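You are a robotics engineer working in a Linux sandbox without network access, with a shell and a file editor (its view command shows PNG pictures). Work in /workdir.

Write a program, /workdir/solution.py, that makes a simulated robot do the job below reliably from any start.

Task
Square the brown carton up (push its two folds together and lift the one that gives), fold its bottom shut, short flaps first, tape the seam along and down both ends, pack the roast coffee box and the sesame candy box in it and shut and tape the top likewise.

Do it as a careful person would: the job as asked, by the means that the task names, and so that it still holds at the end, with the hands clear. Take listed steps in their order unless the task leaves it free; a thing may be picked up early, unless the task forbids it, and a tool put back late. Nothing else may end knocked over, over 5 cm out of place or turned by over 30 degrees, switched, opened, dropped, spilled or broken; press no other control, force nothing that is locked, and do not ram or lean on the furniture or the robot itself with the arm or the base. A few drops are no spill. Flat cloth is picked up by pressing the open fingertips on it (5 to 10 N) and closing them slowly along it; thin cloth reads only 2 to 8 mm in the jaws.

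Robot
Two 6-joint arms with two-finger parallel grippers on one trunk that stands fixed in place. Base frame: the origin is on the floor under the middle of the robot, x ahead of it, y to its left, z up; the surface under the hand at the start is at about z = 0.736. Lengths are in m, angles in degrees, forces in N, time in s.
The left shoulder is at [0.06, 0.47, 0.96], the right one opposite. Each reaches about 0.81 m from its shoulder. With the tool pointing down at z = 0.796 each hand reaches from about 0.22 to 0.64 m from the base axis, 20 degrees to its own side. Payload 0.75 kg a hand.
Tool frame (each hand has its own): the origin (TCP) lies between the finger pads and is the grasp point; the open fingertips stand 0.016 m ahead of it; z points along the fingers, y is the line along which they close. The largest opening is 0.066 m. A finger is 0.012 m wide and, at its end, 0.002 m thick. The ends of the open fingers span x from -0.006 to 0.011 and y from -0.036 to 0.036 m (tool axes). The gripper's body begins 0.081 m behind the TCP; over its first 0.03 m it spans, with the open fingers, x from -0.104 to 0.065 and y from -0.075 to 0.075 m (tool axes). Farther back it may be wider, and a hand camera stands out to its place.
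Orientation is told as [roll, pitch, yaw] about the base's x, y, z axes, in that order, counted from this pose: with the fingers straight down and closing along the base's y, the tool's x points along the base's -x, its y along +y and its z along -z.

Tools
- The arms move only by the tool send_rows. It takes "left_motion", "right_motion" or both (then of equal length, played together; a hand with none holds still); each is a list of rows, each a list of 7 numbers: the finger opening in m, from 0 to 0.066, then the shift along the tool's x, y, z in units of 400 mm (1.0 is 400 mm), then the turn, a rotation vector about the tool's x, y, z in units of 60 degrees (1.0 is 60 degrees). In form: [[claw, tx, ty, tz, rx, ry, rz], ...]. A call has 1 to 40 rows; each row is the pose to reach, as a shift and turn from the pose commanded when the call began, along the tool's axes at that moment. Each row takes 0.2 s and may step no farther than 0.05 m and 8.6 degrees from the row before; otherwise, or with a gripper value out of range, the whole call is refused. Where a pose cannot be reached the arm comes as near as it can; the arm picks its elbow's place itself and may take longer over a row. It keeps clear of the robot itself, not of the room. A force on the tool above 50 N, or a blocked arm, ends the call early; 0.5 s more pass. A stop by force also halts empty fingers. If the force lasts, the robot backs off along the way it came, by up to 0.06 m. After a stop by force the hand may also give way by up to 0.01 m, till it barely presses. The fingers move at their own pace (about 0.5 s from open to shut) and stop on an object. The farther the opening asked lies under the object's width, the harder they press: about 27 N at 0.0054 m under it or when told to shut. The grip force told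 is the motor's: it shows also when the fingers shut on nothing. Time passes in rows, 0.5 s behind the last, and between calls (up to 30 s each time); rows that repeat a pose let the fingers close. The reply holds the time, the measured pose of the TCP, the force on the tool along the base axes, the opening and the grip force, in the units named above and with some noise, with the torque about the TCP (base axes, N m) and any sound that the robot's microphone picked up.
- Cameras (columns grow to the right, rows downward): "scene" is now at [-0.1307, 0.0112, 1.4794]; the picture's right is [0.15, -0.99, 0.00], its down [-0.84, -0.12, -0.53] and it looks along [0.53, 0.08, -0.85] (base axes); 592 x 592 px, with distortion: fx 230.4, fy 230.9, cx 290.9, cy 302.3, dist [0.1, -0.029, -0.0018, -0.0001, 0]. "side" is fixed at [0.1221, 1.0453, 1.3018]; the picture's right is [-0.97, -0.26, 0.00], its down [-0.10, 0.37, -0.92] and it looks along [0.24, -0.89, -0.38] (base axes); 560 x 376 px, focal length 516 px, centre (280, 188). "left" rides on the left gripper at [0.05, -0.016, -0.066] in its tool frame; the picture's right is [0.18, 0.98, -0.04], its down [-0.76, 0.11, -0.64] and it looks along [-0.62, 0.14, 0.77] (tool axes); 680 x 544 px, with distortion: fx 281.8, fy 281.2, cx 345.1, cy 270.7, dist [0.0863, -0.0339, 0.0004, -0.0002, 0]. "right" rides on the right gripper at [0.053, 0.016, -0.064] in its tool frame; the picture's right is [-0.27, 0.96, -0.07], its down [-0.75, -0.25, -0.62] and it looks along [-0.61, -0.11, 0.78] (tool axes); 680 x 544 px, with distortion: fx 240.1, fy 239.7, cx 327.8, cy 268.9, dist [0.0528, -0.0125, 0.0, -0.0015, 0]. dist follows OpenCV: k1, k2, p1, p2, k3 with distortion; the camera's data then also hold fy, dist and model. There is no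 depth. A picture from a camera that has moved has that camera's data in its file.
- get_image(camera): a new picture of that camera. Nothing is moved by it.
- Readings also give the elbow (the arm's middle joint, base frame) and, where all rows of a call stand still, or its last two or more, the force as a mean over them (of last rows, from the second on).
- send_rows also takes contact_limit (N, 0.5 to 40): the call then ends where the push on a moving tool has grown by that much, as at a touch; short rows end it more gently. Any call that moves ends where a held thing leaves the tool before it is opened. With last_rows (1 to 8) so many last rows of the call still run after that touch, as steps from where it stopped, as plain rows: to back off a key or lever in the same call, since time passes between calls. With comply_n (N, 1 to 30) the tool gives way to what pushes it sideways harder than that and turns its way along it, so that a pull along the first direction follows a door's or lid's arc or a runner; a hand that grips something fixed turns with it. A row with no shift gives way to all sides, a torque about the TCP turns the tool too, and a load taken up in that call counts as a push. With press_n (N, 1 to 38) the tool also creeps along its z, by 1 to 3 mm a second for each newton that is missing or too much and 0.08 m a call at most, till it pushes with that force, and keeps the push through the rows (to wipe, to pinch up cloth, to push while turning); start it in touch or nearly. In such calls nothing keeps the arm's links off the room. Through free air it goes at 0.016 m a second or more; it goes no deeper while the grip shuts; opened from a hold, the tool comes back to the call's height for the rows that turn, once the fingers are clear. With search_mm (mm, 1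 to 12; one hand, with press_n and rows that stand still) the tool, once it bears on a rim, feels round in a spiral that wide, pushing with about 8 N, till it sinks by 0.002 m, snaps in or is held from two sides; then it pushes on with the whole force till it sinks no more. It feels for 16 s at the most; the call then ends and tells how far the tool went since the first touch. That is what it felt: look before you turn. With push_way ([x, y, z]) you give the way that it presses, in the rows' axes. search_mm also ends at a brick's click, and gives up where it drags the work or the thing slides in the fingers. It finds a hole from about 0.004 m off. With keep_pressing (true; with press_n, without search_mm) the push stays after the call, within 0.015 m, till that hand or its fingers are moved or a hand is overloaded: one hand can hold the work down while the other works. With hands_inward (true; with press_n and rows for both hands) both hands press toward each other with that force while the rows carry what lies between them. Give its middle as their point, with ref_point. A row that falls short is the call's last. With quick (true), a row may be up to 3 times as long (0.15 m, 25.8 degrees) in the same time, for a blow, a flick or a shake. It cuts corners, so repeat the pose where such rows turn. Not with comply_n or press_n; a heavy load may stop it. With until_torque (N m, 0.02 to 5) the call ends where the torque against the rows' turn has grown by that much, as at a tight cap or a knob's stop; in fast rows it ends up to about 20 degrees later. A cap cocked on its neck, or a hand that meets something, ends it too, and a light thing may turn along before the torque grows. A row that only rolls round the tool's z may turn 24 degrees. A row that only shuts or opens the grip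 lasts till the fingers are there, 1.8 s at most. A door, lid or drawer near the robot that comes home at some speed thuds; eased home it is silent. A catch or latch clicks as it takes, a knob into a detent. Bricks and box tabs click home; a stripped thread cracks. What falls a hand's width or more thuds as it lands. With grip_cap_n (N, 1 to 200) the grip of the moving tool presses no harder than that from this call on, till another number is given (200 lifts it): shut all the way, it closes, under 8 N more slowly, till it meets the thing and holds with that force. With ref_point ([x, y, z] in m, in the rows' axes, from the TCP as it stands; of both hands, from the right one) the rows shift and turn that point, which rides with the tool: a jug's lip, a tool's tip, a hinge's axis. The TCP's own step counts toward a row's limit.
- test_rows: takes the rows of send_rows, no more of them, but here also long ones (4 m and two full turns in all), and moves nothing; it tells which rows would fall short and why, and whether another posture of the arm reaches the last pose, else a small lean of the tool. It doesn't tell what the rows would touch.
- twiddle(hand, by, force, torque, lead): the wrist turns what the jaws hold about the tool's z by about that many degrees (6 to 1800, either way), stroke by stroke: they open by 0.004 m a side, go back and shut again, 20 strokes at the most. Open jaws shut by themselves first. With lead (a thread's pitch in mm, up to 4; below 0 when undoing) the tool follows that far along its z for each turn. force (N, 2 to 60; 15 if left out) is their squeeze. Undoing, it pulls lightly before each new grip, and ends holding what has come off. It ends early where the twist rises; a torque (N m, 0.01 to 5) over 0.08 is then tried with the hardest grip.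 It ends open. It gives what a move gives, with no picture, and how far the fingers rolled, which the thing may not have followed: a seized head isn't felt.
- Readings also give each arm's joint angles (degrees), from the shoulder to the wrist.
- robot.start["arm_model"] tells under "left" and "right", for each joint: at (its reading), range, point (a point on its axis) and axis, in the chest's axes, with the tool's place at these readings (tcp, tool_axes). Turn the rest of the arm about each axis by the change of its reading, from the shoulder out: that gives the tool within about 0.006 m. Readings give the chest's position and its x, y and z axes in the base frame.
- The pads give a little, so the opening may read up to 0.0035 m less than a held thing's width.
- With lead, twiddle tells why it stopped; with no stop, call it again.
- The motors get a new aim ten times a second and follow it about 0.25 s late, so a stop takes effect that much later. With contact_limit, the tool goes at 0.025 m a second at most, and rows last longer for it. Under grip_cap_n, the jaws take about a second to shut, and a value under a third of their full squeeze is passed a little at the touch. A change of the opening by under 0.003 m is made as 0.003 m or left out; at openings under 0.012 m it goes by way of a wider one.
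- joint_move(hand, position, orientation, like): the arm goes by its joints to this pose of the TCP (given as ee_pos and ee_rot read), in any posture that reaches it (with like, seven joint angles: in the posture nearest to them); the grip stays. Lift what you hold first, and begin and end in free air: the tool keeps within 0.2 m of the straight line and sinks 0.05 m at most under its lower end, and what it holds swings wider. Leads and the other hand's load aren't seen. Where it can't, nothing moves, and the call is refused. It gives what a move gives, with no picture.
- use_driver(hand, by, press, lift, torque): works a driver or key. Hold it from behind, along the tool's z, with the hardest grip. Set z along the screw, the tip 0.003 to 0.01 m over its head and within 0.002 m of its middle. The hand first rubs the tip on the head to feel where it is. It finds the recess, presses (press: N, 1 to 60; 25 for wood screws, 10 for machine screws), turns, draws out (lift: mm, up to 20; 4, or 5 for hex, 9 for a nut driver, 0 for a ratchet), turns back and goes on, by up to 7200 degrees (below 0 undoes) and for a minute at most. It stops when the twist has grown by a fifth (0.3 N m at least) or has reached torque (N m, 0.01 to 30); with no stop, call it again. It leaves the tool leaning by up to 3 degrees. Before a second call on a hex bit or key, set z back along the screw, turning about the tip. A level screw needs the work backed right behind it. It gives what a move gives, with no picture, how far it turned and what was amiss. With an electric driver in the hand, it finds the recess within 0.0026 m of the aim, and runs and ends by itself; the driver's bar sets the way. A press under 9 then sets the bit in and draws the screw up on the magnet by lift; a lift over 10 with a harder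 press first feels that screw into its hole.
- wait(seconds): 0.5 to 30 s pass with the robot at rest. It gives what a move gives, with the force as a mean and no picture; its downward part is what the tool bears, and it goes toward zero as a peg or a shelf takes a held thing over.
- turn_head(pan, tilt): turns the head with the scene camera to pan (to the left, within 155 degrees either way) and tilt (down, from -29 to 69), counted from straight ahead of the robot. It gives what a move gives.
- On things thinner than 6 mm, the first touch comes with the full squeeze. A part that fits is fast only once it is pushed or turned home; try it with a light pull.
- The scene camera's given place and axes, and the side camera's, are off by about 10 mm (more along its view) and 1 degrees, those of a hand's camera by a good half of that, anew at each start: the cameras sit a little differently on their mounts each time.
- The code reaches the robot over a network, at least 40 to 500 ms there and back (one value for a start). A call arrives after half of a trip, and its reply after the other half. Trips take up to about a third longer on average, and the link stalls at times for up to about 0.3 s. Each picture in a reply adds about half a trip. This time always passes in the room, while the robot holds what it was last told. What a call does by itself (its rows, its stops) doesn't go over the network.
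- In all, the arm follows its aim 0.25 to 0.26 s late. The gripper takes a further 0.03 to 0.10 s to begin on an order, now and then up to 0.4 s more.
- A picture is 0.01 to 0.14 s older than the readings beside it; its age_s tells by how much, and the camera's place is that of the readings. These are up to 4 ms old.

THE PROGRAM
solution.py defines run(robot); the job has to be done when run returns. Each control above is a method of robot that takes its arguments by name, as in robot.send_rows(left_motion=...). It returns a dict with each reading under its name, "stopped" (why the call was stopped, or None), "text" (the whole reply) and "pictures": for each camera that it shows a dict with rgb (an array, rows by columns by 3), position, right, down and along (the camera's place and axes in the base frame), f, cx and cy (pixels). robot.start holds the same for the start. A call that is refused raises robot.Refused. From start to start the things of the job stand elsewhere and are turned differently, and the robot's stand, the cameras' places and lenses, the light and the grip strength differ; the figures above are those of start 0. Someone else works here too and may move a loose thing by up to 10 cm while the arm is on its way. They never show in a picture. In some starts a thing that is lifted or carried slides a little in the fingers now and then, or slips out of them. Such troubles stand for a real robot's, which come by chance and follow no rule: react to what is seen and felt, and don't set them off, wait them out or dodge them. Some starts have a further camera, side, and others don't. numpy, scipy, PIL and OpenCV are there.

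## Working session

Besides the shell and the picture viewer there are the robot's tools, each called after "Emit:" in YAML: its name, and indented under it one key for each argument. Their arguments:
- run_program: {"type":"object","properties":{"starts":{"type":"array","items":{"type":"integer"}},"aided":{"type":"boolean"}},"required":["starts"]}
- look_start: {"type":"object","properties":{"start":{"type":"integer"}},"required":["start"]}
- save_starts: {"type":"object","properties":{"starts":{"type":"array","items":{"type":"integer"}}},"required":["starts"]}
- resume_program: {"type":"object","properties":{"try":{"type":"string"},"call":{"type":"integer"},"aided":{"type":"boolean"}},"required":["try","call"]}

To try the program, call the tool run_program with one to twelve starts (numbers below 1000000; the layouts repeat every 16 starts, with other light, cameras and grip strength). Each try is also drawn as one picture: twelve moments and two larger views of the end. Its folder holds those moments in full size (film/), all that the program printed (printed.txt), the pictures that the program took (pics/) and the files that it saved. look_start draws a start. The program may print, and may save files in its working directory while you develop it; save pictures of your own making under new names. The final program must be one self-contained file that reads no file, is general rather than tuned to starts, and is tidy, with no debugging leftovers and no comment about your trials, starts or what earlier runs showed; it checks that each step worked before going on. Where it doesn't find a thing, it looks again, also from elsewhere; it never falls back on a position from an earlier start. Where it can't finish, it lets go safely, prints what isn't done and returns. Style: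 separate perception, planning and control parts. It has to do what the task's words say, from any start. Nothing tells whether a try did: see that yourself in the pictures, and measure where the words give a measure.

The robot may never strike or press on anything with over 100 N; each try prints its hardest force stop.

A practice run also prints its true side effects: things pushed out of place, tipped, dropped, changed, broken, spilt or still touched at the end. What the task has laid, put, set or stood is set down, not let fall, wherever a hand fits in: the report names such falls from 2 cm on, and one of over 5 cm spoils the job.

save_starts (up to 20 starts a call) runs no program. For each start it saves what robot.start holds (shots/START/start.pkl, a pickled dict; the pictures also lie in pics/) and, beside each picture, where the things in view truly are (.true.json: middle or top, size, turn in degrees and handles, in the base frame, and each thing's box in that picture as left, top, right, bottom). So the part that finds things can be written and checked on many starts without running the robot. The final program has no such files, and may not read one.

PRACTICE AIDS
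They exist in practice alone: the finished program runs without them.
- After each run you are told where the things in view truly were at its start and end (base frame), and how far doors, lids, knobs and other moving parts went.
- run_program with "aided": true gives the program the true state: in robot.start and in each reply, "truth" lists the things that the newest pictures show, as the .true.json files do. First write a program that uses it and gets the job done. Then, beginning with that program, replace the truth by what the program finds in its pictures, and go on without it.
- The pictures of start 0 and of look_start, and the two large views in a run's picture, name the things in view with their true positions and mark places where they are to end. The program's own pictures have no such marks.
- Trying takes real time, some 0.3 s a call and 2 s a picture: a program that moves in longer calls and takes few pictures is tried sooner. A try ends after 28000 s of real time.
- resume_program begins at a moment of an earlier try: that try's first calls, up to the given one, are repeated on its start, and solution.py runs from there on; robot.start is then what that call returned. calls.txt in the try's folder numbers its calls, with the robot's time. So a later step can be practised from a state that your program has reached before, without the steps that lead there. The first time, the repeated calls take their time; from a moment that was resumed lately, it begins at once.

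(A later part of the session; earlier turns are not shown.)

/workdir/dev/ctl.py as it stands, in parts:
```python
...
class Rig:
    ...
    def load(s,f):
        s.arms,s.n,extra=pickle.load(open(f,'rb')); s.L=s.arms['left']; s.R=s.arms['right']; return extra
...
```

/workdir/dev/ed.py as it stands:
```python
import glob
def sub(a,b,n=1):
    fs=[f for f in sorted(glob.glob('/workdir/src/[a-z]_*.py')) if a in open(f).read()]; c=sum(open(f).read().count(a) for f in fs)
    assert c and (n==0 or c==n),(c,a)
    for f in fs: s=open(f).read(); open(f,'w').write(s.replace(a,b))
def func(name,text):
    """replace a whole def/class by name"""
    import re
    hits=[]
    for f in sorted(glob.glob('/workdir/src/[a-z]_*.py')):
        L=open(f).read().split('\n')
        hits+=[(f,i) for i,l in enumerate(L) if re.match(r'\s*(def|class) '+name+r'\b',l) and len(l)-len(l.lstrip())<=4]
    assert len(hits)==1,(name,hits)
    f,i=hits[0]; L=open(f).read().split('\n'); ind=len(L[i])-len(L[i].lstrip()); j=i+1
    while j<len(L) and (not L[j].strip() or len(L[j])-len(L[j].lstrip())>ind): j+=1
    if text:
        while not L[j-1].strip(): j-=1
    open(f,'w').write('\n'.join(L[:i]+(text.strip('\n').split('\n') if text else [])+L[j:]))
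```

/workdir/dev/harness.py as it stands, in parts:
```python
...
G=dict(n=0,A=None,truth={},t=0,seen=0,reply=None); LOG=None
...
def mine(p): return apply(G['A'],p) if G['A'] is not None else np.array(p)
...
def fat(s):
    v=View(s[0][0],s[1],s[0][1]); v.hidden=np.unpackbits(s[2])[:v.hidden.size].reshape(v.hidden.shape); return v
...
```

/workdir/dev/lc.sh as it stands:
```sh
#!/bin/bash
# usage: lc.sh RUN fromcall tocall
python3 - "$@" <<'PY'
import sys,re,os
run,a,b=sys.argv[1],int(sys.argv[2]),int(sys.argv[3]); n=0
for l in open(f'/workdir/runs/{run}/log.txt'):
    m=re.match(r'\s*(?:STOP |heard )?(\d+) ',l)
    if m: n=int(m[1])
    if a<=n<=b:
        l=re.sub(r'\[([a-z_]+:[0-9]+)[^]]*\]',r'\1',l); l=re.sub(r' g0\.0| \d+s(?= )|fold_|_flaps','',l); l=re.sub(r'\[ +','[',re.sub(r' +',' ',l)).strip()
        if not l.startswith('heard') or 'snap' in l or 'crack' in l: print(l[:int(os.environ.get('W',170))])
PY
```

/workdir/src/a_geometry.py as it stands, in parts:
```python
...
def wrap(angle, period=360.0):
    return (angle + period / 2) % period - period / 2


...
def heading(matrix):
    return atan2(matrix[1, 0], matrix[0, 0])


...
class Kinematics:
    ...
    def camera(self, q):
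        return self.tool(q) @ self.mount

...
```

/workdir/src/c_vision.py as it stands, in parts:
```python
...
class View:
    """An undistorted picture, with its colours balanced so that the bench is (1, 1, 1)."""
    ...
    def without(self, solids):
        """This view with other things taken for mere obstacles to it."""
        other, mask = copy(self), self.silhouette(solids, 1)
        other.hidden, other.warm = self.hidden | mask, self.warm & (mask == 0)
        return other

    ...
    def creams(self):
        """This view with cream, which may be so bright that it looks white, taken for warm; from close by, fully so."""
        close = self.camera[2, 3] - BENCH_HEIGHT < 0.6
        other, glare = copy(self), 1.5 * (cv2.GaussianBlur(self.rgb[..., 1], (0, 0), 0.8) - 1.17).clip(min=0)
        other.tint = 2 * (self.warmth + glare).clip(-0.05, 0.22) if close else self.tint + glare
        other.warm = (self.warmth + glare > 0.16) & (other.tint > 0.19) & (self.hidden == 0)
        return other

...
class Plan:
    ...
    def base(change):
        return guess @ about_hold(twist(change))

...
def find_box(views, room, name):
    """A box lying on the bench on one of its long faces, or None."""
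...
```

```bash
cd /workdir/dev && cat > rebox2.py <<'E'
from harness import *
import glob,multiprocessing as mp
cv2.setNumThreads(1)
def cre(variant):
    def creams(self):
        close = self.camera[2, 3] - BENCH_HEIGHT < 0.6
        green = cv2.GaussianBlur(self.rgb[..., 1], (0, 0), 0.8)
        glare = 1.5 * (green - 1.17).clip(min=0)
        other = copy(self)
        if variant in 'bd':
            grey = ((np.abs(self.warmth) < 0.07) & (self.hidden == 0)).astype(np.float32)
            k=(61,61) if close else (21,21)
            bench = (cv2.blur(green * grey, k) + 0.01) / (cv2.blur(grey, k) + 0.01)
            glare = np.maximum(glare, 1.5*(green - 1.08 * bench).clip(min=0) * ((self.warmth - 0.04) / 0.06).clip(0, 1))
        if variant=='e':
            glare = np.maximum(glare, 10*(green - 1.02).clip(0,0.15) * self.warmth.clip(0, 0.1))
        top = 0.15 if variant in 'cd' else 0.22
        other.tint = 0.44 / top * (self.warmth + glare).clip(-0.05, top) if close else self.tint + glare
        other.warm = (self.warmth + glare > (0.16 if variant!='c' or not close else 0.11)) & (other.tint > 0.19) & (self.hidden == 0)
        return other
    return creams
def one(f):
    d=pickle.load(open(f,'rb')); G['A']=d['A']; G['truth']=d['truth']
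    t=d['truth'].get(d['args'][0])
    if 'room' not in d or G['A'] is None or not t or t['tilt']>3 and abs(t['tilt']-90)>3 and t['tilt']<177: return None
    V=[fat(s).without(d['things']) for s in d['views']]; R={}
    for var in VAR:
        if var!='s': View.creams=cre(var)
        LAST.clear(); b=find_box(V,d['room'],d['args'][0])
        R[var]=None if not b else np.r_[(b.base[:3,3]+b.size[2]/2*Z-mine(t['centre']))@b.base[:3,:3]*1e3,wrap(heading(b.base)-t['yaw']-heading(G['A']),180),(b.size-t['size'])*1e3,max(x.support for x in LAST)]
    return f[14:-8],len(V),R
VAR=sys.argv[1]
F=sorted(sum((glob.glob('/workdir/runs/%s*/v*_box.pkl'%a) for a in sys.argv[2:]),[]))
with mp.Pool(2) as p: A=[a for a in p.map(one,F,4) if a]
def bad(e,n): return e is None or abs(e[1])>(6 if n==1 else 3.5) or abs(e[5])>(5 if n==1 else 4)
for f,n,R in A:
    if any(bad(e,n) for e in R.values()): print(f,n,' | '.join(v+(' None' if e is None else ' y%.1f w%.1f s%.2f'%(e[1],e[5],e[7])) for v,e in R.items()))
for v in VAR:
  for n in (1,2):
    E=np.array([R[v] for f,m,R in A if m==n and R[v] is not None and abs(R[v][:2]).max()<30]); print(v,n,len(E),E.mean(0).round(2),E.std(0).round(2))
E
time python3 rebox2.py abcde 08 09 2>&1 | cut -c1-200
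```

```text
081_start12/v069 1 a y-7.5 w-2.6 s0.78 | b y-8.2 w-2.0 s0.94 | c y-7.5 w-2.6 s0.78 | d y-8.2 w-2.0 s0.94 | e y-7.5 w-2.6 s0.92
081_start6/v072 2 a y284.9 w1.0 s0.90 | b y284.9 w1.0 s0.90 | c y284.9 w1.0 s0.90 | d y284.9 w1.0 s0.90 | e y284.9 w1.0 s0.90
081_start6/v116 2 a y-7.6 w1.1 s0.96 | b y-7.6 w1.1 s0.96 | c y-7.8 w1.6 s0.90 | d y-7.8 w1.6 s0.90 | e y-7.6 w1.0 s0.94
081_start6/v133 2 a y-7.6 w1.2 s0.93 | b y-7.6 w1.2 s0.92 | c y-7.7 w1.8 s0.92 | d y-7.7 w1.8 s0.92 | e y-7.6 w1.2 s0.92
081_start8/v424 1 a y-5.8 w-1.5 s1.00 | b y-5.8 w-1.5 s1.00 | c y-5.8 w-1.5 s1.00 | d y-5.8 w-1.5 s1.00 | e y-6.0 w-1.4 s0.98
081_start8/v454 1 a y7.0 w-1.1 s1.00 | b y7.0 w-1.1 s1.00 | c y7.0 w-1.1 s1.00 | d y7.0 w-1.1 s1.00 | e y6.9 w-1.3 s1.00
083_start38/v387 1 a y-12.9 w-0.7 s1.00 | b y-12.9 w-0.7 s1.00 | c y-12.9 w-0.7 s1.00 | d y-12.9 w-0.7 s1.00 | e y-7.1 w1.2 s1.00
083_start41/v459 2 a None | b None | c None | d None | e None
083_start41/v469 2 a None | b None | c None | d None | e None
083_start41/v490 2 a None | b None | c None | d None | e None
083_start41/v500 2 a None | b None | c None | d None | e None
083_start43/v069 1 a y4.5 w-6.9 s0.98 | b y1.5 w-2.3 s1.00 | c y4.5 w-6.9 s0.98 | d y1.5 w-2.3 s1.00 | e y1.2 w-1.9 s1.00
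083_start43/v085 1 a y4.9 w-6.9 s0.91 | b y2.0 w-2.1 s0.98 | c y4.9 w-6.9 s0.91 | d y2.0 w-2.1 s0.98 | e y1.6 w-1.7 s0.98
088_start32/v387 1 a None | b None | c None | d None | e None
088_start36/v122 1 a y-5.6 w5.5 s0.98 | b y-3.0 w-1.1 s1.00 | c y-5.6 w5.5 s0.98 | d y-3.0 w-1.1 s1.00 | e y-2.7 w-1.4 s1.00
088_start44/v089 1 a y-3.5 w-4.7 s0.93 | b y-3.4 w-4.7 s0.93 | c y-3.5 w-4.7 s0.93 | d y-3.4 w-4.7 s0.93 | e y-3.2 w-5.1 s0.93
092_start44/v089 1 a y-2.2 w-4.8 s0.93 | b y-2.2 w-4.9 s0.93 | c y-2.2 w-4.8 s0.93 | d y-2.2 w-4.9 s0.93 | e y-1.9 w-5.2 s0.93
092_start48/v066 1 a y1.6 w-3.0 s0.97 | b y8.5 w-4.1 s0.76 | c y1.6 w-3.0 s0.97 | d y8.5 w-4.1 s0.76 | e y-1.5 w-3.0 s1.00
092_start51/v070 1 a y2.4 w-6.4 s0.82 | b y2.5 w-6.5 s0.82 | c y2.4 w-6.4 s0.82 | d y2.5 w-6.5 s0.82 | e y2.4 w-6.5 s0.82
092_start51/v074 2 a None | b y2.7 w0.9 s0.93 | c y2.0 w1.4 s0.89 | d y2.6 w1.2 s0.91 | e y2.7 w0.8 s0.95
092_start51/v082 1 a y2.2 w-6.6 s0.83 | b y2.3 w-6.7 s0.83 | c y2.2 w-6.6 s0.83 | d y2.3 w-6.7 s0.83 | e y2.3 w-6.6 s0.83
092_start51/v086 2 a y6.8 w-5.4 s0.62 | b y2.9 w0.9 s0.92 | c y2.2 w1.4 s0.88 | d y2.7 w1.2 s0.91 | e y2.9 w0.8 s0.92
092_start51/v120 2 a y-6.5 w-5.5 s0.64 | b y-2.4 w1.2 s0.91 | c y-1.9 w1.9 s0.89 | d y-2.3 w1.7 s0.90 | e y-2.3 w0.9 s0.89
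092_start51/v130 1 a y-5.5 w-2.2 s0.88 | b y-8.4 w-1.7 s0.88 | c y-5.5 w-2.2 s0.88 | d y-8.4 w-1.7 s0.88 | e y-4.5 w-2.2 s0.88
092_start51/v134 2 a y-6.4 w-5.4 s0.64 | b y-2.5 w1.1 s0.94 | c y-1.9 w1.7 s0.93 | d y-2.4 w1.4 s0.92 | e y-2.5 w0.9 s0.97
092_start51/v144 1 a y-6.7 w-1.9 s0.94 | b y-0.9 w-1.9 s0.97 | c y-6.7 w-1.9 s0.94 | d y-0.9 w-1.9 s0.97 | e y-8.1 w-1.7 s0.92
092_start51/v148 2 a y6.3 w-5.4 s0.65 | b y-2.2 w0.8 s0.95 | c y-1.6 w1.5 s0.91 | d y-2.1 w1.1 s0.95 | e y-2.1 w0.6 s0.95
092_start54/v387 1 a y-6.4 w0.9 s1.00 | b y-6.4 w0.9 s1.00 | c y-6.4 w0.9 s1.00 | d y-6.4 w0.9 s1.00 | e y-5.7 w1.1 s1.00
a 1 128 [-0.71 -1.12 -1.38 -0.03 -3.1  -2.11 -2.13  0.96] [3.3  2.97 0.82 1.3  2.66 1.43 1.6  0.07]
a 2 130 [-0.29 -0.43  0.05 -0.01  0.97  1.23  0.78  0.91] [2.75 1.93 0.77 0.41 2.54 1.36 1.4  0.07]
b 1 128 [-0.65 -1.08 -1.3   0.13 -3.02 -2.08 -1.97  0.97] [3.31 3.05 0.68 1.6  2.43 1.17 1.36 0.07]
b 2 131 [-0.34 -0.44  0.15 -0.02  1.36  1.39  0.98  0.92] [2.58 1.62 0.5  0.4  1.23 0.68 0.58 0.06]
c 1 128 [-0.71 -1.12 -1.38 -0.03 -3.1  -2.11 -2.13  0.96] [3.3  2.97 0.82 1.3  2.66 1.43 1.6  0.07]
c 2 131 [-0.34 -0.43  0.27  0.    1.67  1.78  1.23  0.9 ] [2.62 1.59 0.51 0.42 1.28 0.64 0.58 0.06]
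d 1 128 [-0.65 -1.08 -1.3   0.13 -3.02 -2.08 -1.97  0.97] [3.31 3.05 0.68 1.6  2.43 1.17 1.36 0.07]
d 2 131 [-0.35 -0.43  0.28 -0.01  1.68  1.76  1.24  0.9 ] [2.63 1.61 0.5  0.4  1.31 0.65 0.57 0.06]
e 1 128 [-0.6  -1.21 -1.24 -0.02 -2.75 -1.94 -1.85  0.97] [3.36 2.72 0.73 1.24 2.53 1.23 1.43 0.06]
e 2 131 [-0.32 -0.43  0.16 -0.01  1.4   1.4   0.99  0.92] [2.55 1.61 0.5  0.4  1.13 0.67 0.55 0.06]
real	3m37.787s
user	6m48.138s
sys	0m6.696s
```

```bash
cd /workdir/dev && python3 - <<'E'
from ed import *
sub('''        other, glare = copy(self), 1.5 * (cv2.GaussianBlur(self.rgb[..., 1], (0, 0), 0.8) - 1.17).clip(min=0)
''','''        other, green = copy(self), cv2.GaussianBlur(self.rgb[..., 1], (0, 0), 0.8)
        glare = np.maximum(1.5 * (green - 1.17), 10 * (green - 1.02).clip(0, 0.15) * self.warmth.clip(0, 0.1))
''')
E
cd ..; W=150 dev/lc.sh 092_start56 69 78;  W=150 dev/lc.sh 092_start56 84 94; W=150 dev/lc.sh 088_start36 107 115; W=150 dev/lc.sh 088_start36 121 130;  W=150 dev/lc.sh 092_start55 500 520
```

```text
71 see_box set_aside:246 roast [0.494 0.008 0.728] 178 err [2 -1 -1] -0.1 size [-3 -1 -2] sup [1.0, 0.64] 0.2s
72 swing:126 l [463 8 875] lag[5 0 -5] F[-5 8 0] g66.1
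75 see_box take_box:207 roast [0.494 0.01 0.728] 179 err [2 0 1] 0.3 size [1 2 1] sup [0.97, 0.72] 0.3s
76 take_box:215 l [484 8 817] lag[0 2 -2] F[-7 9 1] g66.1
77 take_box:216 l [492 5 801] lag[-1 5 -13] F[-9 7 9] g65.8
77 Trying again, because the fingers came down on something
78 clear_hand:796 l [492 6 805] lag[0 -1 -4] F[7 -8 -2] g66.1
85 see_box set_aside:246 roast [0.456 -0.023 0.728] -2 err [2 -1 -1] -0.0 size [-3 -2 -2] sup [0.94, 0.72] 0.2s
86 swing:126 l [427 -24 870] lag[3 3 0] F[-6 10 1] g66.1
89 see_box take_box:207 roast [0.456 -0.021 0.728] -3 err [2 0 1] -0.1 size [1 2 1] sup [0.92, 0.68] 0.3s
90 take_box:215 l [445 -21 815] lag[0 0 0] F[-7 8 1] g66.1
91 take_box:216 l [453 -23 789] lag[0 2 -1] F[-7 10 1] g66.1
92 take_box:216 l [457 -23 779] lag[-1 2 -2] F[-6 8 2] g66.1
93 take_box:217 l [457 -23 778] lag[-1 2 -1] F[-6 10 2] g47.6
94 take_box:221 l [457 -23 808] lag[-1 2 -6] F[7 -10 -6] g47.6
107 put_box:243 r [318 -63 851] lag[1 -2 -3] F[0 0 -4] g65.9
108 swing:126 r [352 -550 1119] lag[-1 -2 -1] F[1 0 -2] g65.9
109 swing:126 l [318 -15 885] lag[3 1 1] F[-5 8 0] g65.9
112 see_box take_box:207 roast [0.317 -0.046 0.74 ] 87 err [-1 -1 -1] -0.1 size [1 1 1] sup [0.95, 0.77] 0.3s
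113 take_box:215 l [318 -37 828] lag[0 1 0] F[-4 7 2] g65.9
114 take_box:216 l [320 -41 816] lag[-2 -1 -15] F[-7 17 17] g65.9
114 Trying again, because the fingers came down on something
115 clear_hand:789 l [320 -43 818] lag[0 2 -2] F[-1 0 -4] g65.9
122 see_box set_aside:246 roast [0.31 -0.064 0.74 ] 85 err [6 -3 -5] -0.6 size [0 6 -8] sup [0.7, 0.91] 0.2s
123 swing:126 l [308 -42 878] lag[4 4 -2] F[-5 8 1] g65.9
126 see_box take_box:207 roast [0.303 -0.062 0.74 ] 85 err [-1 -1 -1] -0.2 size [1 1 1] sup [0.9, 0.76] 0.3s
127 take_box:215 l [304 -53 827] lag[0 2 1] F[-5 8 1] g65.9
128 take_box:216 l [304 -59 801] lag[-1 0 -1] F[-4 9 1] g65.9
129 take_box:216 l [303 -62 788] lag[-1 1 0] F[-3 8 1] g65.9
130 take_box:217 l [303 -66 789] lag[0 4 -1] F[0 0 1] g47.9
500 swing:126 r [475 -132 959] lag[-2 -1 -1] F[-2 -2 1] g45.4
503 see_carton take:395 [0.384 -0.06 0.796] h-25.0 tilt0 c91 [-7 3 -44 -9] err [0 0 -1][1 0 0][1 -1 -1][0 -2 0] | bbf=90 btf=-11 bw=92 fbf=90 ftf=-47 
504 take:398 r [477 -123 940] lag[0 -2 0] F[-6 -4 0] g45.4
505 take:398 r [485 -108 899] lag[0 1 0] F[-5 -4 0] g45.4
506 pinch:386 r [485 -105 899] lag[0 -2 0] F[-7 -5 1] g2.6
507 short:452 r [484 -106 899] lag[1 -1 1] F[4 2 10] g2.4
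508 swing:126 l [237 34 946] lag[1 -1 2] F[0 -1 2] g52.5
509 short:455 l [249 28 897] lag[2 -1 2] F[0 0 1] g52.5
510 short:456 l [267 18 899] lag[2 0 -1] F[-4 7 3] g52.2
511 short:456 l [284 11 893] lag[0 1 -1] F[-4 8 3] g52.2
512 short:456 l [298 4 882] lag[-2 2 -3] F[-4 6 4] g52.5
513 short:456 l [306 1 869] lag[-3 2 -5] F[-2 6 6] g53.0
514 short:456 l [307 1 867] lag[-2 1 -16] F[-5 10 28] g53.0
STOP 515 short:456<fold:506 stopped in row 2 (left hand): the force on the tool passed its limit at 58 N (the readings are from after the stop); the c
q [65.7, 25.8, 0.0, 95.7, -15.9, 29.9, 139.5] [35.5, 30.9, 0.0, 80.6, 15.7, 48.1, -38.7]
516 short:456 l [306 1 868] lag[0 0 0] F[-2 5 5] g52.8
516 Trying again, because stopped in row 2 (left hand): the force on the tool passed its limit
517 clear_hand:796 l [306 1 868] lag[0 0 0] F[-2 2 5] g52.8
518 clear_hand:807 l [281 24 925] lag[0 -1 4] F[3 -5 -1] g52.5
519 clear_hand:796 r [484 -105 900] lag[0 0 -1] F[-1 -1 -4] g2.4
520 clear_hand:806 r [484 -105 900] lag[0 0 -1] F[0 0 -2] g27.4
```

```bash
cd /workdir; W=230 dev/lc.sh 092_start55 478 560 | grep -v "swing\|clear_hand" | cut -c1-200 | awk 'NR<=22 || /see_|short/' ; grep -n "def on_near_flap" -A8 src/f_poses.py; grep -n "def leaning" -A8 src/f_poses.py; for r in runs/092*; do echo $r $(grep "fold_short_flaps:456" $r/log.txt | sed -E 's/.*lag\[ *([^]]*)\].*/[\1]/' | tr -s ' ' | awk 'NR%7==5||NR%7==6' | tr '\n' ' ' | cut -c1-150); done
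```

```text
478 pack:774 l [393 50 981] lag[-2 1 -4] F[0 0 -3] g65.9
480 see_carton pack:775 [0.381 0.058 0.796] h-25.3 tilt0 c89 [-4 1 -45 -9] err [-3 0 -1][3 -2 -1][0 -1 0][0 -2 0] | bbf=90 btf=-12 bw=92 fbf=90 ftf=-48 lbf=90 ltf=0 lw=88 rbf=90 rtf=-0 rw=88 sup [0.99
share sesame candy box [0.102, 0.218]
done candy: call 485 t=789
== fold2
491 see_carton take:395 [0.383 0.059 0.796] h-25.2 tilt0 c89 [-4 3 -47 -7] err [-1 2 -1][5 -1 -1][1 0 0][2 0 0] | bbf=90 btf=-12 bw=92 fbf=90 ftf=-48 lbf=90 ltf=0 lw=88 rbf=90 rtf=-0 rw=88 sup [0.71, 
492 take:398 l [369 164 947] lag[-1 1 0] F[-2 3 0] g45.0 | r [358 -99 918] lag[0 0 0] F[-3 -3 1] g45.4
493 take:398 l [384 153 907] lag[-1 0 -1] F[-4 4 0] g45.0 | r [368 -67 888] lag[0 -1 -1] F[-3 -2 2] g45.4
494 pinch:386 l [385 152 907] lag[-2 1 -1] F[-5 6 0] g2.6 | r [368 -66 888] lag[-1 -1 -1] F[-4 -4 4] g2.6
495 bend:435 l [389 41 905] lag[-1 0 0] F[-4 6 1] g2.6 | r [370 -185 888] lag[0 -2 0] F[4 4 0] g2.4
496 splay:444 l [388 40 906] lag[0 2 -1] F[-4 5 0] g30.6 | r [370 -185 887] lag[0 -1 0] F[1 0 0] g30.4
497 splay:445 l [369 69 965] lag[1 0 1] F[4 -6 -1] g30.6 | r [353 -242 941] lag[0 0 1] F[5 2 -2] g30.4
499 see_carton splay:446 [0.383 -0.06 0.796] h-25.4 tilt0 c90 [-5 2 -44 -9] err [-1 0 -1][2 -1 -1][0 -1 0][1 -1 0] | bbf=90 btf=-11 bw=92 fbf=90 ftf=-47 lbf=90 ltf=0 lw=88 rbf=90 rtf=-0 rw=88 sup [0.9
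503 see_carton take:395 [0.384 -0.06 0.796] h-25.0 tilt0 c91 [-7 3 -44 -9] err [0 0 -1][1 0 0][1 -1 -1][0 -2 0] | bbf=90 btf=-11 bw=92 fbf=90 ftf=-47 lbf=90 ltf=0 lw=88 rbf=90 rtf=-0 rw=88 sup [0.86] 
504 take:398 r [477 -123 940] lag[0 -2 0] F[-6 -4 0] g45.4
505 take:398 r [485 -108 899] lag[0 1 0] F[-5 -4 0] g45.4
506 pinch:386 r [485 -105 899] lag[0 -2 0] F[-7 -5 1] g2.6
507 short:452 r [484 -106 899] lag[1 -1 1] F[4 2 10] g2.4
509 short:455 l [249 28 897] lag[2 -1 2] F[0 0 1] g52.5
510 short:456 l [267 18 899] lag[2 0 -1] F[-4 7 3] g52.2
511 short:456 l [284 11 893] lag[0 1 -1] F[-4 8 3] g52.2
512 short:456 l [298 4 882] lag[-2 2 -3] F[-4 6 4] g52.5
513 short:456 l [306 1 869] lag[-3 2 -5] F[-2 6 6] g53.0
514 short:456 l [307 1 867] lag[-2 1 -16] F[-5 10 28] g53.0
STOP 515 short:456<fold:506 stopped in row 2 (left hand): the force on the tool passed its limit at 58 N (the readings are from after the stop); the commanded pose is now the measured one
516 short:456 l [306 1 868] lag[0 0 0] F[-2 5 5] g52.8
531 see_carton take:395 [0.384 -0.059 0.796] h-25.1 tilt0 c90 [-7 2 -46 -13] err [0 1 -1][3 0 -1][1 1 0][1 1 0] | bbf=90 btf=-11 bw=92 fbf=90 ftf=-47 lbf=90 ltf=-0 lw=88 rbf=90 rtf=35 rw=88 sup [0.85]
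539 see_carton splay:446 [0.385 -0.06 0.796] h-24.9 tilt0 c90 [-9 2 -44 -9] err [0 0 -1][3 -1 -1][1 -1 0][2 0 0] | bbf=90 btf=-11 bw=92 fbf=90 ftf=-47 lbf=90 ltf=-0 lw=88 rbf=90 rtf=35 rw=88 sup [0.96
543 see_carton take:395 [0.385 -0.06 0.796] h-24.7 tilt0 c91 [-9 3 -45 -9] err [1 0 -1][2 0 0][2 0 -1][1 -1 0] | bbf=90 btf=-11 bw=92 fbf=90 ftf=-47 lbf=90 ltf=-0 lw=88 rbf=90 rtf=35 rw=88 sup [0.87] 
547 short:452 r [486 -105 900] lag[0 -2 0] F[0 1 8] g2.4
549 short:455 l [251 26 898] lag[1 0 1] F[0 -1 3] g52.5
550 short:456 l [270 16 900] lag[0 2 -2] F[-3 5 1] g52.5
551 short:456 l [285 10 891] lag[0 1 0] F[-3 6 0] g52.5
552 short:456 l [296 5 880] lag[1 0 -1] F[-3 6 2] g52.5
553 short:456 l [305 2 867] lag[-1 1 -3] F[-4 7 4] g52.5
554 short:456 l [306 0 859] lag[-1 1 -8] F[-3 4 14] g53.8
555 short:456 l [305 0 845] lag[-1 3 -4] F[-2 1 14] g54.1
556 short:456 l [304 1 835] lag[0 1 6] F[2 -6 5] g53.4
557 short:458 r [486 -104 901] lag[1 -3 -2] F[-1 -2 -5] g2.4
558 short:459 r [487 -104 903] lag[0 -2 -3] F[0 1 -4] g20.3
559 short:460 r [465 -103 916] lag[0 -2 -4] F[0 -1 -4] g65.9
560 short:461 r [453 -99 919] lag[-3 1 0] F[-6 -4 -1] g65.9 | l [303 3 834] lag[1 -1 8] F[1 -6 1] g53.0
69:def on_near_flap(rim, angle, radius):
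70-    """The left hand's far fingertip on the near flap; its other one ends up outside the wall."""
71-    inward, up = on_flap(angle, radius, 0.003)
72-    return leaning(rim, (inward - 0.112, 0.018, up - CARD), -26, 8) @ shift(y=0.027)
73-
74-
75-def on_far_flap(rim, angle, radius):
76-    inward, up = on_flap(angle, radius, 0.003)
77-    return leaning(rim, (0.112 - inward, -0.005, up - CARD), min(26, angle / 2 + 5), -18) @ shift(y=OPEN / 2)
59:def leaning(rim, point, far, left, x=-Y):
60-    """Fingertips at a point over the carton, the hand leaning so far toward its far end and its left side."""
61-    return rim @ fingertips(point, (-sin(far) / cos(far), -sin(left) / cos(left), -1), x)
62-
63-
64-def on_flap(angle, radius, off):
65-    """How far inward and upward of its hinge a point off a flap's outer face lies."""
66-    return radius * sin(angle) - off * cos(angle), radius * cos(angle) + off * sin(angle)
67-
runs/092_start44 [-2 -1 1] [-2 -2 5] [0 3 -6] [-1 -1 2]
runs/092_start48
runs/092_start49 [-4 -4 1] [-4 -4 2]
runs/092_start50 [-2 -4 1] [-2 -5 6] [0 3 -6] [-1 3 -9]
runs/092_start51 [-2 -3 1] [-3 -4 3] [1 3 -3] [-2 -4 4]
runs/092_start53 [-3 -2 -1] [-3 -3 6] [-2 0 0] [0 -2 4]
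runs/092_start54 [-5 -6 3] [-5 -7 5] [-2 5 -9] [0 0 6]
runs/092_start55 [-4 -3 -1] [-5 -3 3] [-2 1 -16] STOP 515 fold_short_flaps:456<fold:506 stopped in row 2 (left hand): the force on the tool passed its limit at 58 N (t
runs/092_start56 [-5 -5 2] [-6 -5 2] [-2 3 -7] [-5 -6 5]
runs/092_start58 [-5 -4 4] [-5 -4 2] [-2 -1 0] [-3 -4 3]
```

```bash
cd /workdir; cat src/e_planning.py; grep -n "def rolling" -B3 -A12 src/f_poses.py; grep -n "GUN_GRIP\b" src/f_poses.py src/b_shapes.py | head; grep -n "def gun_shape" -A24 src/b_shapes.py; grep -n "def rows_between" -A8 src/*.py
```

```text
# ----------------------------------------------------------------------------
# Planning: ways for the arms
# ----------------------------------------------------------------------------

OPEN, ROW_TIME = 0.066, 0.2
PARKED = np.array([-15.0, -15.0, 95.0, 0.0, 90.0, 0.0])


def padded(items, length):
    return items + items[-1:] * (length - len(items))


def steps_between(a, b, stride, turn):
    return max(1, int(np.ceil(max(norm((b - a)[:3, 3]) / stride, norm(rotation_between(a, b)) / turn) - 1e-6)))


def rows_between(model, start, end):
    """Into how many rows a straight line between joint angles has to be cut."""
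    count = int(np.abs(end - start).max() / 14) + 1
    while True:
        tools = [model.tool(q) for q in np.linspace(start, end, count + 1)]
        if all(steps_between(a, b, 0.045, 8.2) == 1 for a, b in zip(tools, tools[1:])):
            return count
        count += 1 + count // 8


def follow(model, q, poses, counts=None):
    """The joint angles, from q on, along straight lines through the poses; None if they are out of reach."""
    path = []
    for leg, (a, b) in enumerate(zip(poses, poses[1:])):
        count = counts[leg] if counts else steps_between(a, b, 0.03, 10)
        for step in range(1, count + 1):
            q = model.solve(blend(a, b, step / count), q)
            if q is None:
                return None
            path.append(q)
    return path


def best_path(model, poses, near):
    """The joint angles through the poses that keep best off the joints' ends; None if there are none."""
    paths = [follow(model, q, poses[:1] + poses) for q in model.postures(poses[0])]
    return max(filter(None, paths), default=None,
               key=lambda path: min(25, *map(model.margin, path)) - 0.03 * np.abs(path[0] - near).max())


def cuboid_distances(points, cuboids):
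    """Each point's signed distance from the nearest of some cuboids."""
    vertices = np.array(cuboids)
    edges = vertices[:, [4, 2, 1]] - vertices[:, :1]
    beyond = np.abs(np.einsum("pcj,cij->pci", points[:, None] - vertices.mean(axis=1), unit(edges))) - norm(edges) / 2
    return (norm(beyond.clip(min=0)) + beyond.max(axis=2).clip(max=0)).min(axis=1)


def sphere_distances(points, spheres):
    return (norm(points[:, None] - spheres[:, :3]) - spheres[:, 3]).min(axis=1)


def elbow_room(model, q):
    """How far the hand keeps from its own upper arm and from the column that the arm stands on."""
    spheres = arm_spheres(model.links(q), OPEN)
    hand, column = spheres[:HAND_SPHERES], [(*model.shoulder - depth * Z, 0.075) for depth in (0, 0.06, 0.12)]
    return (sphere_distances(hand[:, :3], np.r_[spheres[-4:], column]) - hand[:, 3]).min()


def filling_spheres(cuboids, tool):
    """Spheres, in the tool's frame, that stand for cuboids."""
    spheres = []
    for vertices in cuboids:
        edges = vertices[[4, 2, 1]] - vertices[0]
        counts = np.ceil(norm(edges) / 0.05).astype(int)
        shares = (np.array(list(np.ndindex(*counts))) + 0.5) / counts
        spheres += [np.r_[point, norm(norm(edges) / counts) / 2.4] for point in apply(inverse(tool), vertices[0] + shares @ edges)]
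    return np.array(spheres)


class Room:
    """What stands still: the bench, foreign things on it, the robot's deck and whatever is beside the robot."""

    STEEP, TALL, DEPTH, HALF_WIDTH = 0.1, 0.28, 0.77, 0.82
    DECK = cuboid((-0.3, -0.62, 0.7), (DECK_EDGE, 0.62, DECK_TOP))

    def __init__(self, bench, inside, clear):
        self.bench, self.inside, self.clear = bench, inside, clear

    def clearances(self, spheres, cuboids=(), others=None):
        """How far each sphere is from the room, from the cuboids and from other spheres."""
        points, height = spheres[:, :3], spheres[:, 2] - self.bench
        foreign = Plan.at(self.clear, points[:, :2].clip(Plan.GRID[:, 0, 0], Plan.GRID[:, -2, -2]))
        distances = [height, self.DEPTH - points[:, 0], self.HALF_WIDTH - np.abs(points[:, 1]),
                     np.maximum(foreign + 0.5 * (height - self.STEEP).clip(min=0), height - self.TALL),
                     cuboid_distances(points, [self.DECK, *cuboids])]
        if others is not None:
            distances.append(sphere_distances(points, others))
        return np.min(distances, axis=0) - spheres[:, 3]


class Router:
    """Finds ways between two sets of joint angles; near either end a way may be as tight as that end is."""

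    LEVERS = np.array([1, 1, 1, 0.5, 0.5, 0.35])
    LOW, HIGH = np.array([(-60, -60, 15, -172, -100, -172), (110, 65, 165, 172, 120, 172)])
    MARGIN = 0.035

    def __init__(self, spheres_at, clearances, allowed, start, goal):
        self.spheres_at, self.clearances, self.allowed = spheres_at, clearances, allowed
        self.start, self.goal = start, goal
        self.ends = [(spheres[:, :3], clearances(spheres)) for spheres in map(spheres_at, (start, goal))]

    def free(self, q):
        spheres = self.spheres_at(q)
        needed = np.min([gaps + 0.15 * norm(spheres[:, :3] - points) for points, gaps in self.ends], axis=0)
        return self.allowed(q) and np.all(self.clearances(spheres) > np.minimum(needed - 0.004, self.MARGIN))

    def line(self, a, b):
        return np.linspace(a, b, int(np.abs((b - a) * self.LEVERS).max() / 2.5) + 2)[1:]

    def grow(self, tree, target):
        """Adds a branch that goes from the nearest one as far as it can toward the target."""
        branch = tree[np.argmin(norm((np.array([branch[-1] for branch in tree]) - target) * self.LEVERS))]
        reached = list(takewhile(self.free, self.line(branch[-1], target)))
        if reached:
            branch = branch + reached[-1:]
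            tree.append(branch)
        return branch

    def shortened(self, route):
        points = route[:1] + [q for a, b in zip(route, route[1:]) for q in np.linspace(a, b, 4)[1:]]
        short, here = [], 0
        while here < len(points) - 1:
            here = next((there for there in range(len(points) - 1, here + 1, -1)
                         if all(map(self.free, self.line(points[here], points[there])))), here + 1)
            short.append(points[here])
        return short

    def route(self):
        """The joint angles to pass, the goal's last; None if there is no way."""
        if all(map(self.free, self.line(self.start, self.goal))):
            return [self.goal]
        random, trees = np.random.default_rng(0), ([[self.start]], [[self.goal]])
        for count, scale in enumerate(np.linspace(0.5, 1.5, 2500)):
            between = self.start + random.beta(0.5, 0.5) * (self.goal - self.start)
            target = between + scale * random.normal((0, -18, -8, 0, 0, 0), (15, 12, 15, 20, 20, 20))
            way = -1 if count % 2 else 1
            one, other = trees[::way]
            branch = self.grow(one, target.clip(self.LOW, self.HIGH))
            outward, homeward = (branch, self.grow(other, branch[-1]))[::way]
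            if np.allclose(outward[-1], homeward[-1]):
                return self.shortened(outward + homeward[-2::-1])
        return None


def facing(model, eye, target, up):
    """The tool pose that puts the hand's camera at eye, with the target in the clear above the fingers."""
    return frame(eye, target - eye, x=up) @ inverse(frame(model.mount[:3, 3], (-0.3, 0, 1), x=X))


def viewpoints(model, target, distances, is_free, count):
    """Joint angles, chosen at random, from which the hand's camera sees the target."""
    random, found = np.random.default_rng(0), []
    homeward = atan2(*(model.shoulder - target)[1::-1])
    for _ in range(60 * count):
        eye = apply(shift(*target) @ turn_z(random.uniform(0, 360)) @ turn_y(random.uniform(5, 58)), Z * random.uniform(*distances))
        up = turn_z(homeward + random.uniform(-110, 110))[:3, 0] - 0.3 * Z
        found += [q for q in model.postures(facing(model, eye, target, up))
                  if model.margin(q) > 8 and q[2] > 25 and abs(q[3]) < 115 and abs(q[4]) > 8
                  and elbow_room(model, q) > 0.04 and is_free(q)]
        if len(found) >= count:
            break
    return found


def telling_views(model, candidates, target, count):
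    """The views that tell most about where the fingertips are when they work at the bench's middle."""
    def slopes(quantity):
        errors = np.diag(Calibration.ARM) / 100
        return np.array([quantity(model.corrected(np.eye(4), e[:6], e[6:])) - quantity(model) for e in errors]) * 100

    def image(camera):
        local = apply(inverse(camera), target + cuboid((-0.12, -0.12, 0), (0.12, 0.12, 0))[::2])
        return (local[:, :2] / local[:, 2:]).ravel() / 0.003

    side = np.sign(model.shoulder[1])
    working = [model.nearest(frame((0.37, 0, 0.85), z, x=-X), PARKED) for z in ((0, -side, -2), (1, -side, -2), (0, -side, 0))]
    tips = slopes(lambda m: np.concatenate([m.tool(q)[:3, 3] for q in working]))
    gains = [(lambda s: s @ s.T)(slopes(lambda m: image(m.camera(q)))) for q in candidates]
    known, chosen = np.eye(len(Calibration.ARM)), []
    for _ in range(min(count, len(candidates))):
        best = min(set(range(len(gains))) - set(chosen), key=lambda i: np.trace(tips.T @ np.linalg.solve(known + gains[i], tips)))
        known, chosen = known + gains[best], chosen + [best]
    tour = [PARKED]
    while chosen:
        chosen.sort(key=lambda i: np.abs(candidates[i] - tour[-1]).sum())
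        tour.append(candidates[chosen.pop(0)])
    return tour[1:]
111-    return leaning(rim, (-0.02, 0.06, height), -30, 38, x=-X)
112-
113-
114:def rolling(rim, along, height, tilt):
115-    """The gun's pose with its roller at a point over the seam; its handle tilts toward the near end."""
116-    return rim @ frame((along, 0, height), -Y, x=sin(tilt) * X - cos(tilt) * Z) @ shift(*-ROLLER)
117-
118-
119-def clamping(foot, side, turn, height, out=0.0):
120-    """Fingertips on the long walls: the left pair turns the carton about the right ones."""
121-    if side < 0:
122-        return foot @ frame((0, -SIDE - out, height - 0.003), Y, x=-Z) @ turn_y(28) @ shift(0.003, 0, -TIP)
123-    return foot @ shift(z=height) @ turn_y(turn) @ frame((0, SIDE + out, 0), -Y, x=-X) @ shift(-0.001, 0, -TIP)
124-
125-
126-def box_grip(size, along, tilt, lean):
src/f_poses.py:11:GUN_GRIP = frame(GUN_HOLD, (sin(42), 0, -cos(42)), x=X)
121:def gun_shape(base):
122-    """The coloured parts of the tape gun, which lies on its side: handle, hub, roll, roller and the tape between."""
123-    handle = np.vstack([cuboid((-0.154, -0.0277, 0.012) + bevel, (-0.023, -0.0063, 0.0466) - bevel)
124-                        for bevel in 0.0035 * (1 - np.eye(3))])
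125-    roll, roller = cylinder(ROLL, ROLL_RADIUS, TAPE_WIDTH), cylinder(ROLLER, ROLLER_RADIUS, TAPE_WIDTH, 12)
126-    hub = cylinder(ROLL + 0.025 * Z, HUB_RADIUS, 0.001)
127-    return [apply(base, part) for part in (handle, hub, roll, roller, np.r_[roller[[7, 19]], roll[[1, 25]]])]
128-
129-
130-def about_hold(change):
131-    """A change of the gun's pose, made about the place where its handle is held."""
132-    return shift(*GUN_HOLD) @ change @ shift(*-GUN_HOLD)
133-
134-
135-def gun_bulk(base):
136-    return [apply(base, cuboid((-0.155, -0.03, 0), (-0.015, -0.005, 0.046))),
137-            apply(base, cuboid((-0.017, -0.05, 0), (0.095, 0.066, 0.058))),
138-            apply(base, cuboid((0.07, -0.066, 0), (0.155, 0.02, 0.058)))]
139-
140-
141-def arm_spheres(links, gap):
142-    """Spheres (x, y, z, radius) that enclose an arm; the hand's come first."""
143-    shoulder, elbow, wrist, _, tool = links
144-    hand = [(0.002, side * (gap / 2 + out), z, radius) for side in (-1, 1)
145-            for out, z, radius in ((0.001, 0.010, 0.007), (0.005, -0.005, 0.013), (0.011, -0.025, 0.022), (0.016, -0.05, 0.029))]
src/e_planning.py:19:def rows_between(model, start, end):
src/e_planning.py-20-    """Into how many rows a straight line between joint angles has to be cut."""
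src/e_planning.py-21-    count = int(np.abs(end - start).max() / 14) + 1
src/e_planning.py-22-    while True:
src/e_planning.py-23-        tools = [model.tool(q) for q in np.linspace(start, end, count + 1)]
src/e_planning.py-24-        if all(steps_between(a, b, 0.045, 8.2) == 1 for a, b in zip(tools, tools[1:])):
src/e_planning.py-25-            return count
src/e_planning.py-26-        count += 1 + count // 8
src/e_planning.py-27-
```

```bash
cd /workdir; grep -H "held thing left" runs/0[789]*/log.txt | grep -i "gun\|tape" | sed -E 's/\(the readings.*//; s/runs\///; s/log.txt//' | cut -c1-230
```

```text
083_start45/:STOP 580 swing:121<travel:127<return_gun:570 stopped in row 39 (right hand): the held thing left the tool; the commanded pose is now the measured one
083_start45/:STOP 643 swing:121<travel:127<return_gun:570 stopped in row 34 (right hand): the held thing left the tool; the commanded pose is now the measured one
083_start46/:STOP 322 swing:121<travel:127<return_gun:570 heard: thud stopped in row 40 (right hand): the held thing left the tool; the commanded pose is now the measured one
088_start46/:STOP 286 lift_gun:572<tape:690 stopped in row 8 (right hand): the held thing left the tool; the commanded pose is now the measured one
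092_start49/:STOP 350 swing:126<travel:133<return_gun:599 heard: thud stopped in row 6 (right hand): the held thing left the tool; the commanded pose is now the measured one
092_start53/:STOP 338 swing:126<travel:133<return_gun:599 heard: thud stopped in row 24 (right hand): the held thing left the tool; the commanded pose is now the measured one
```

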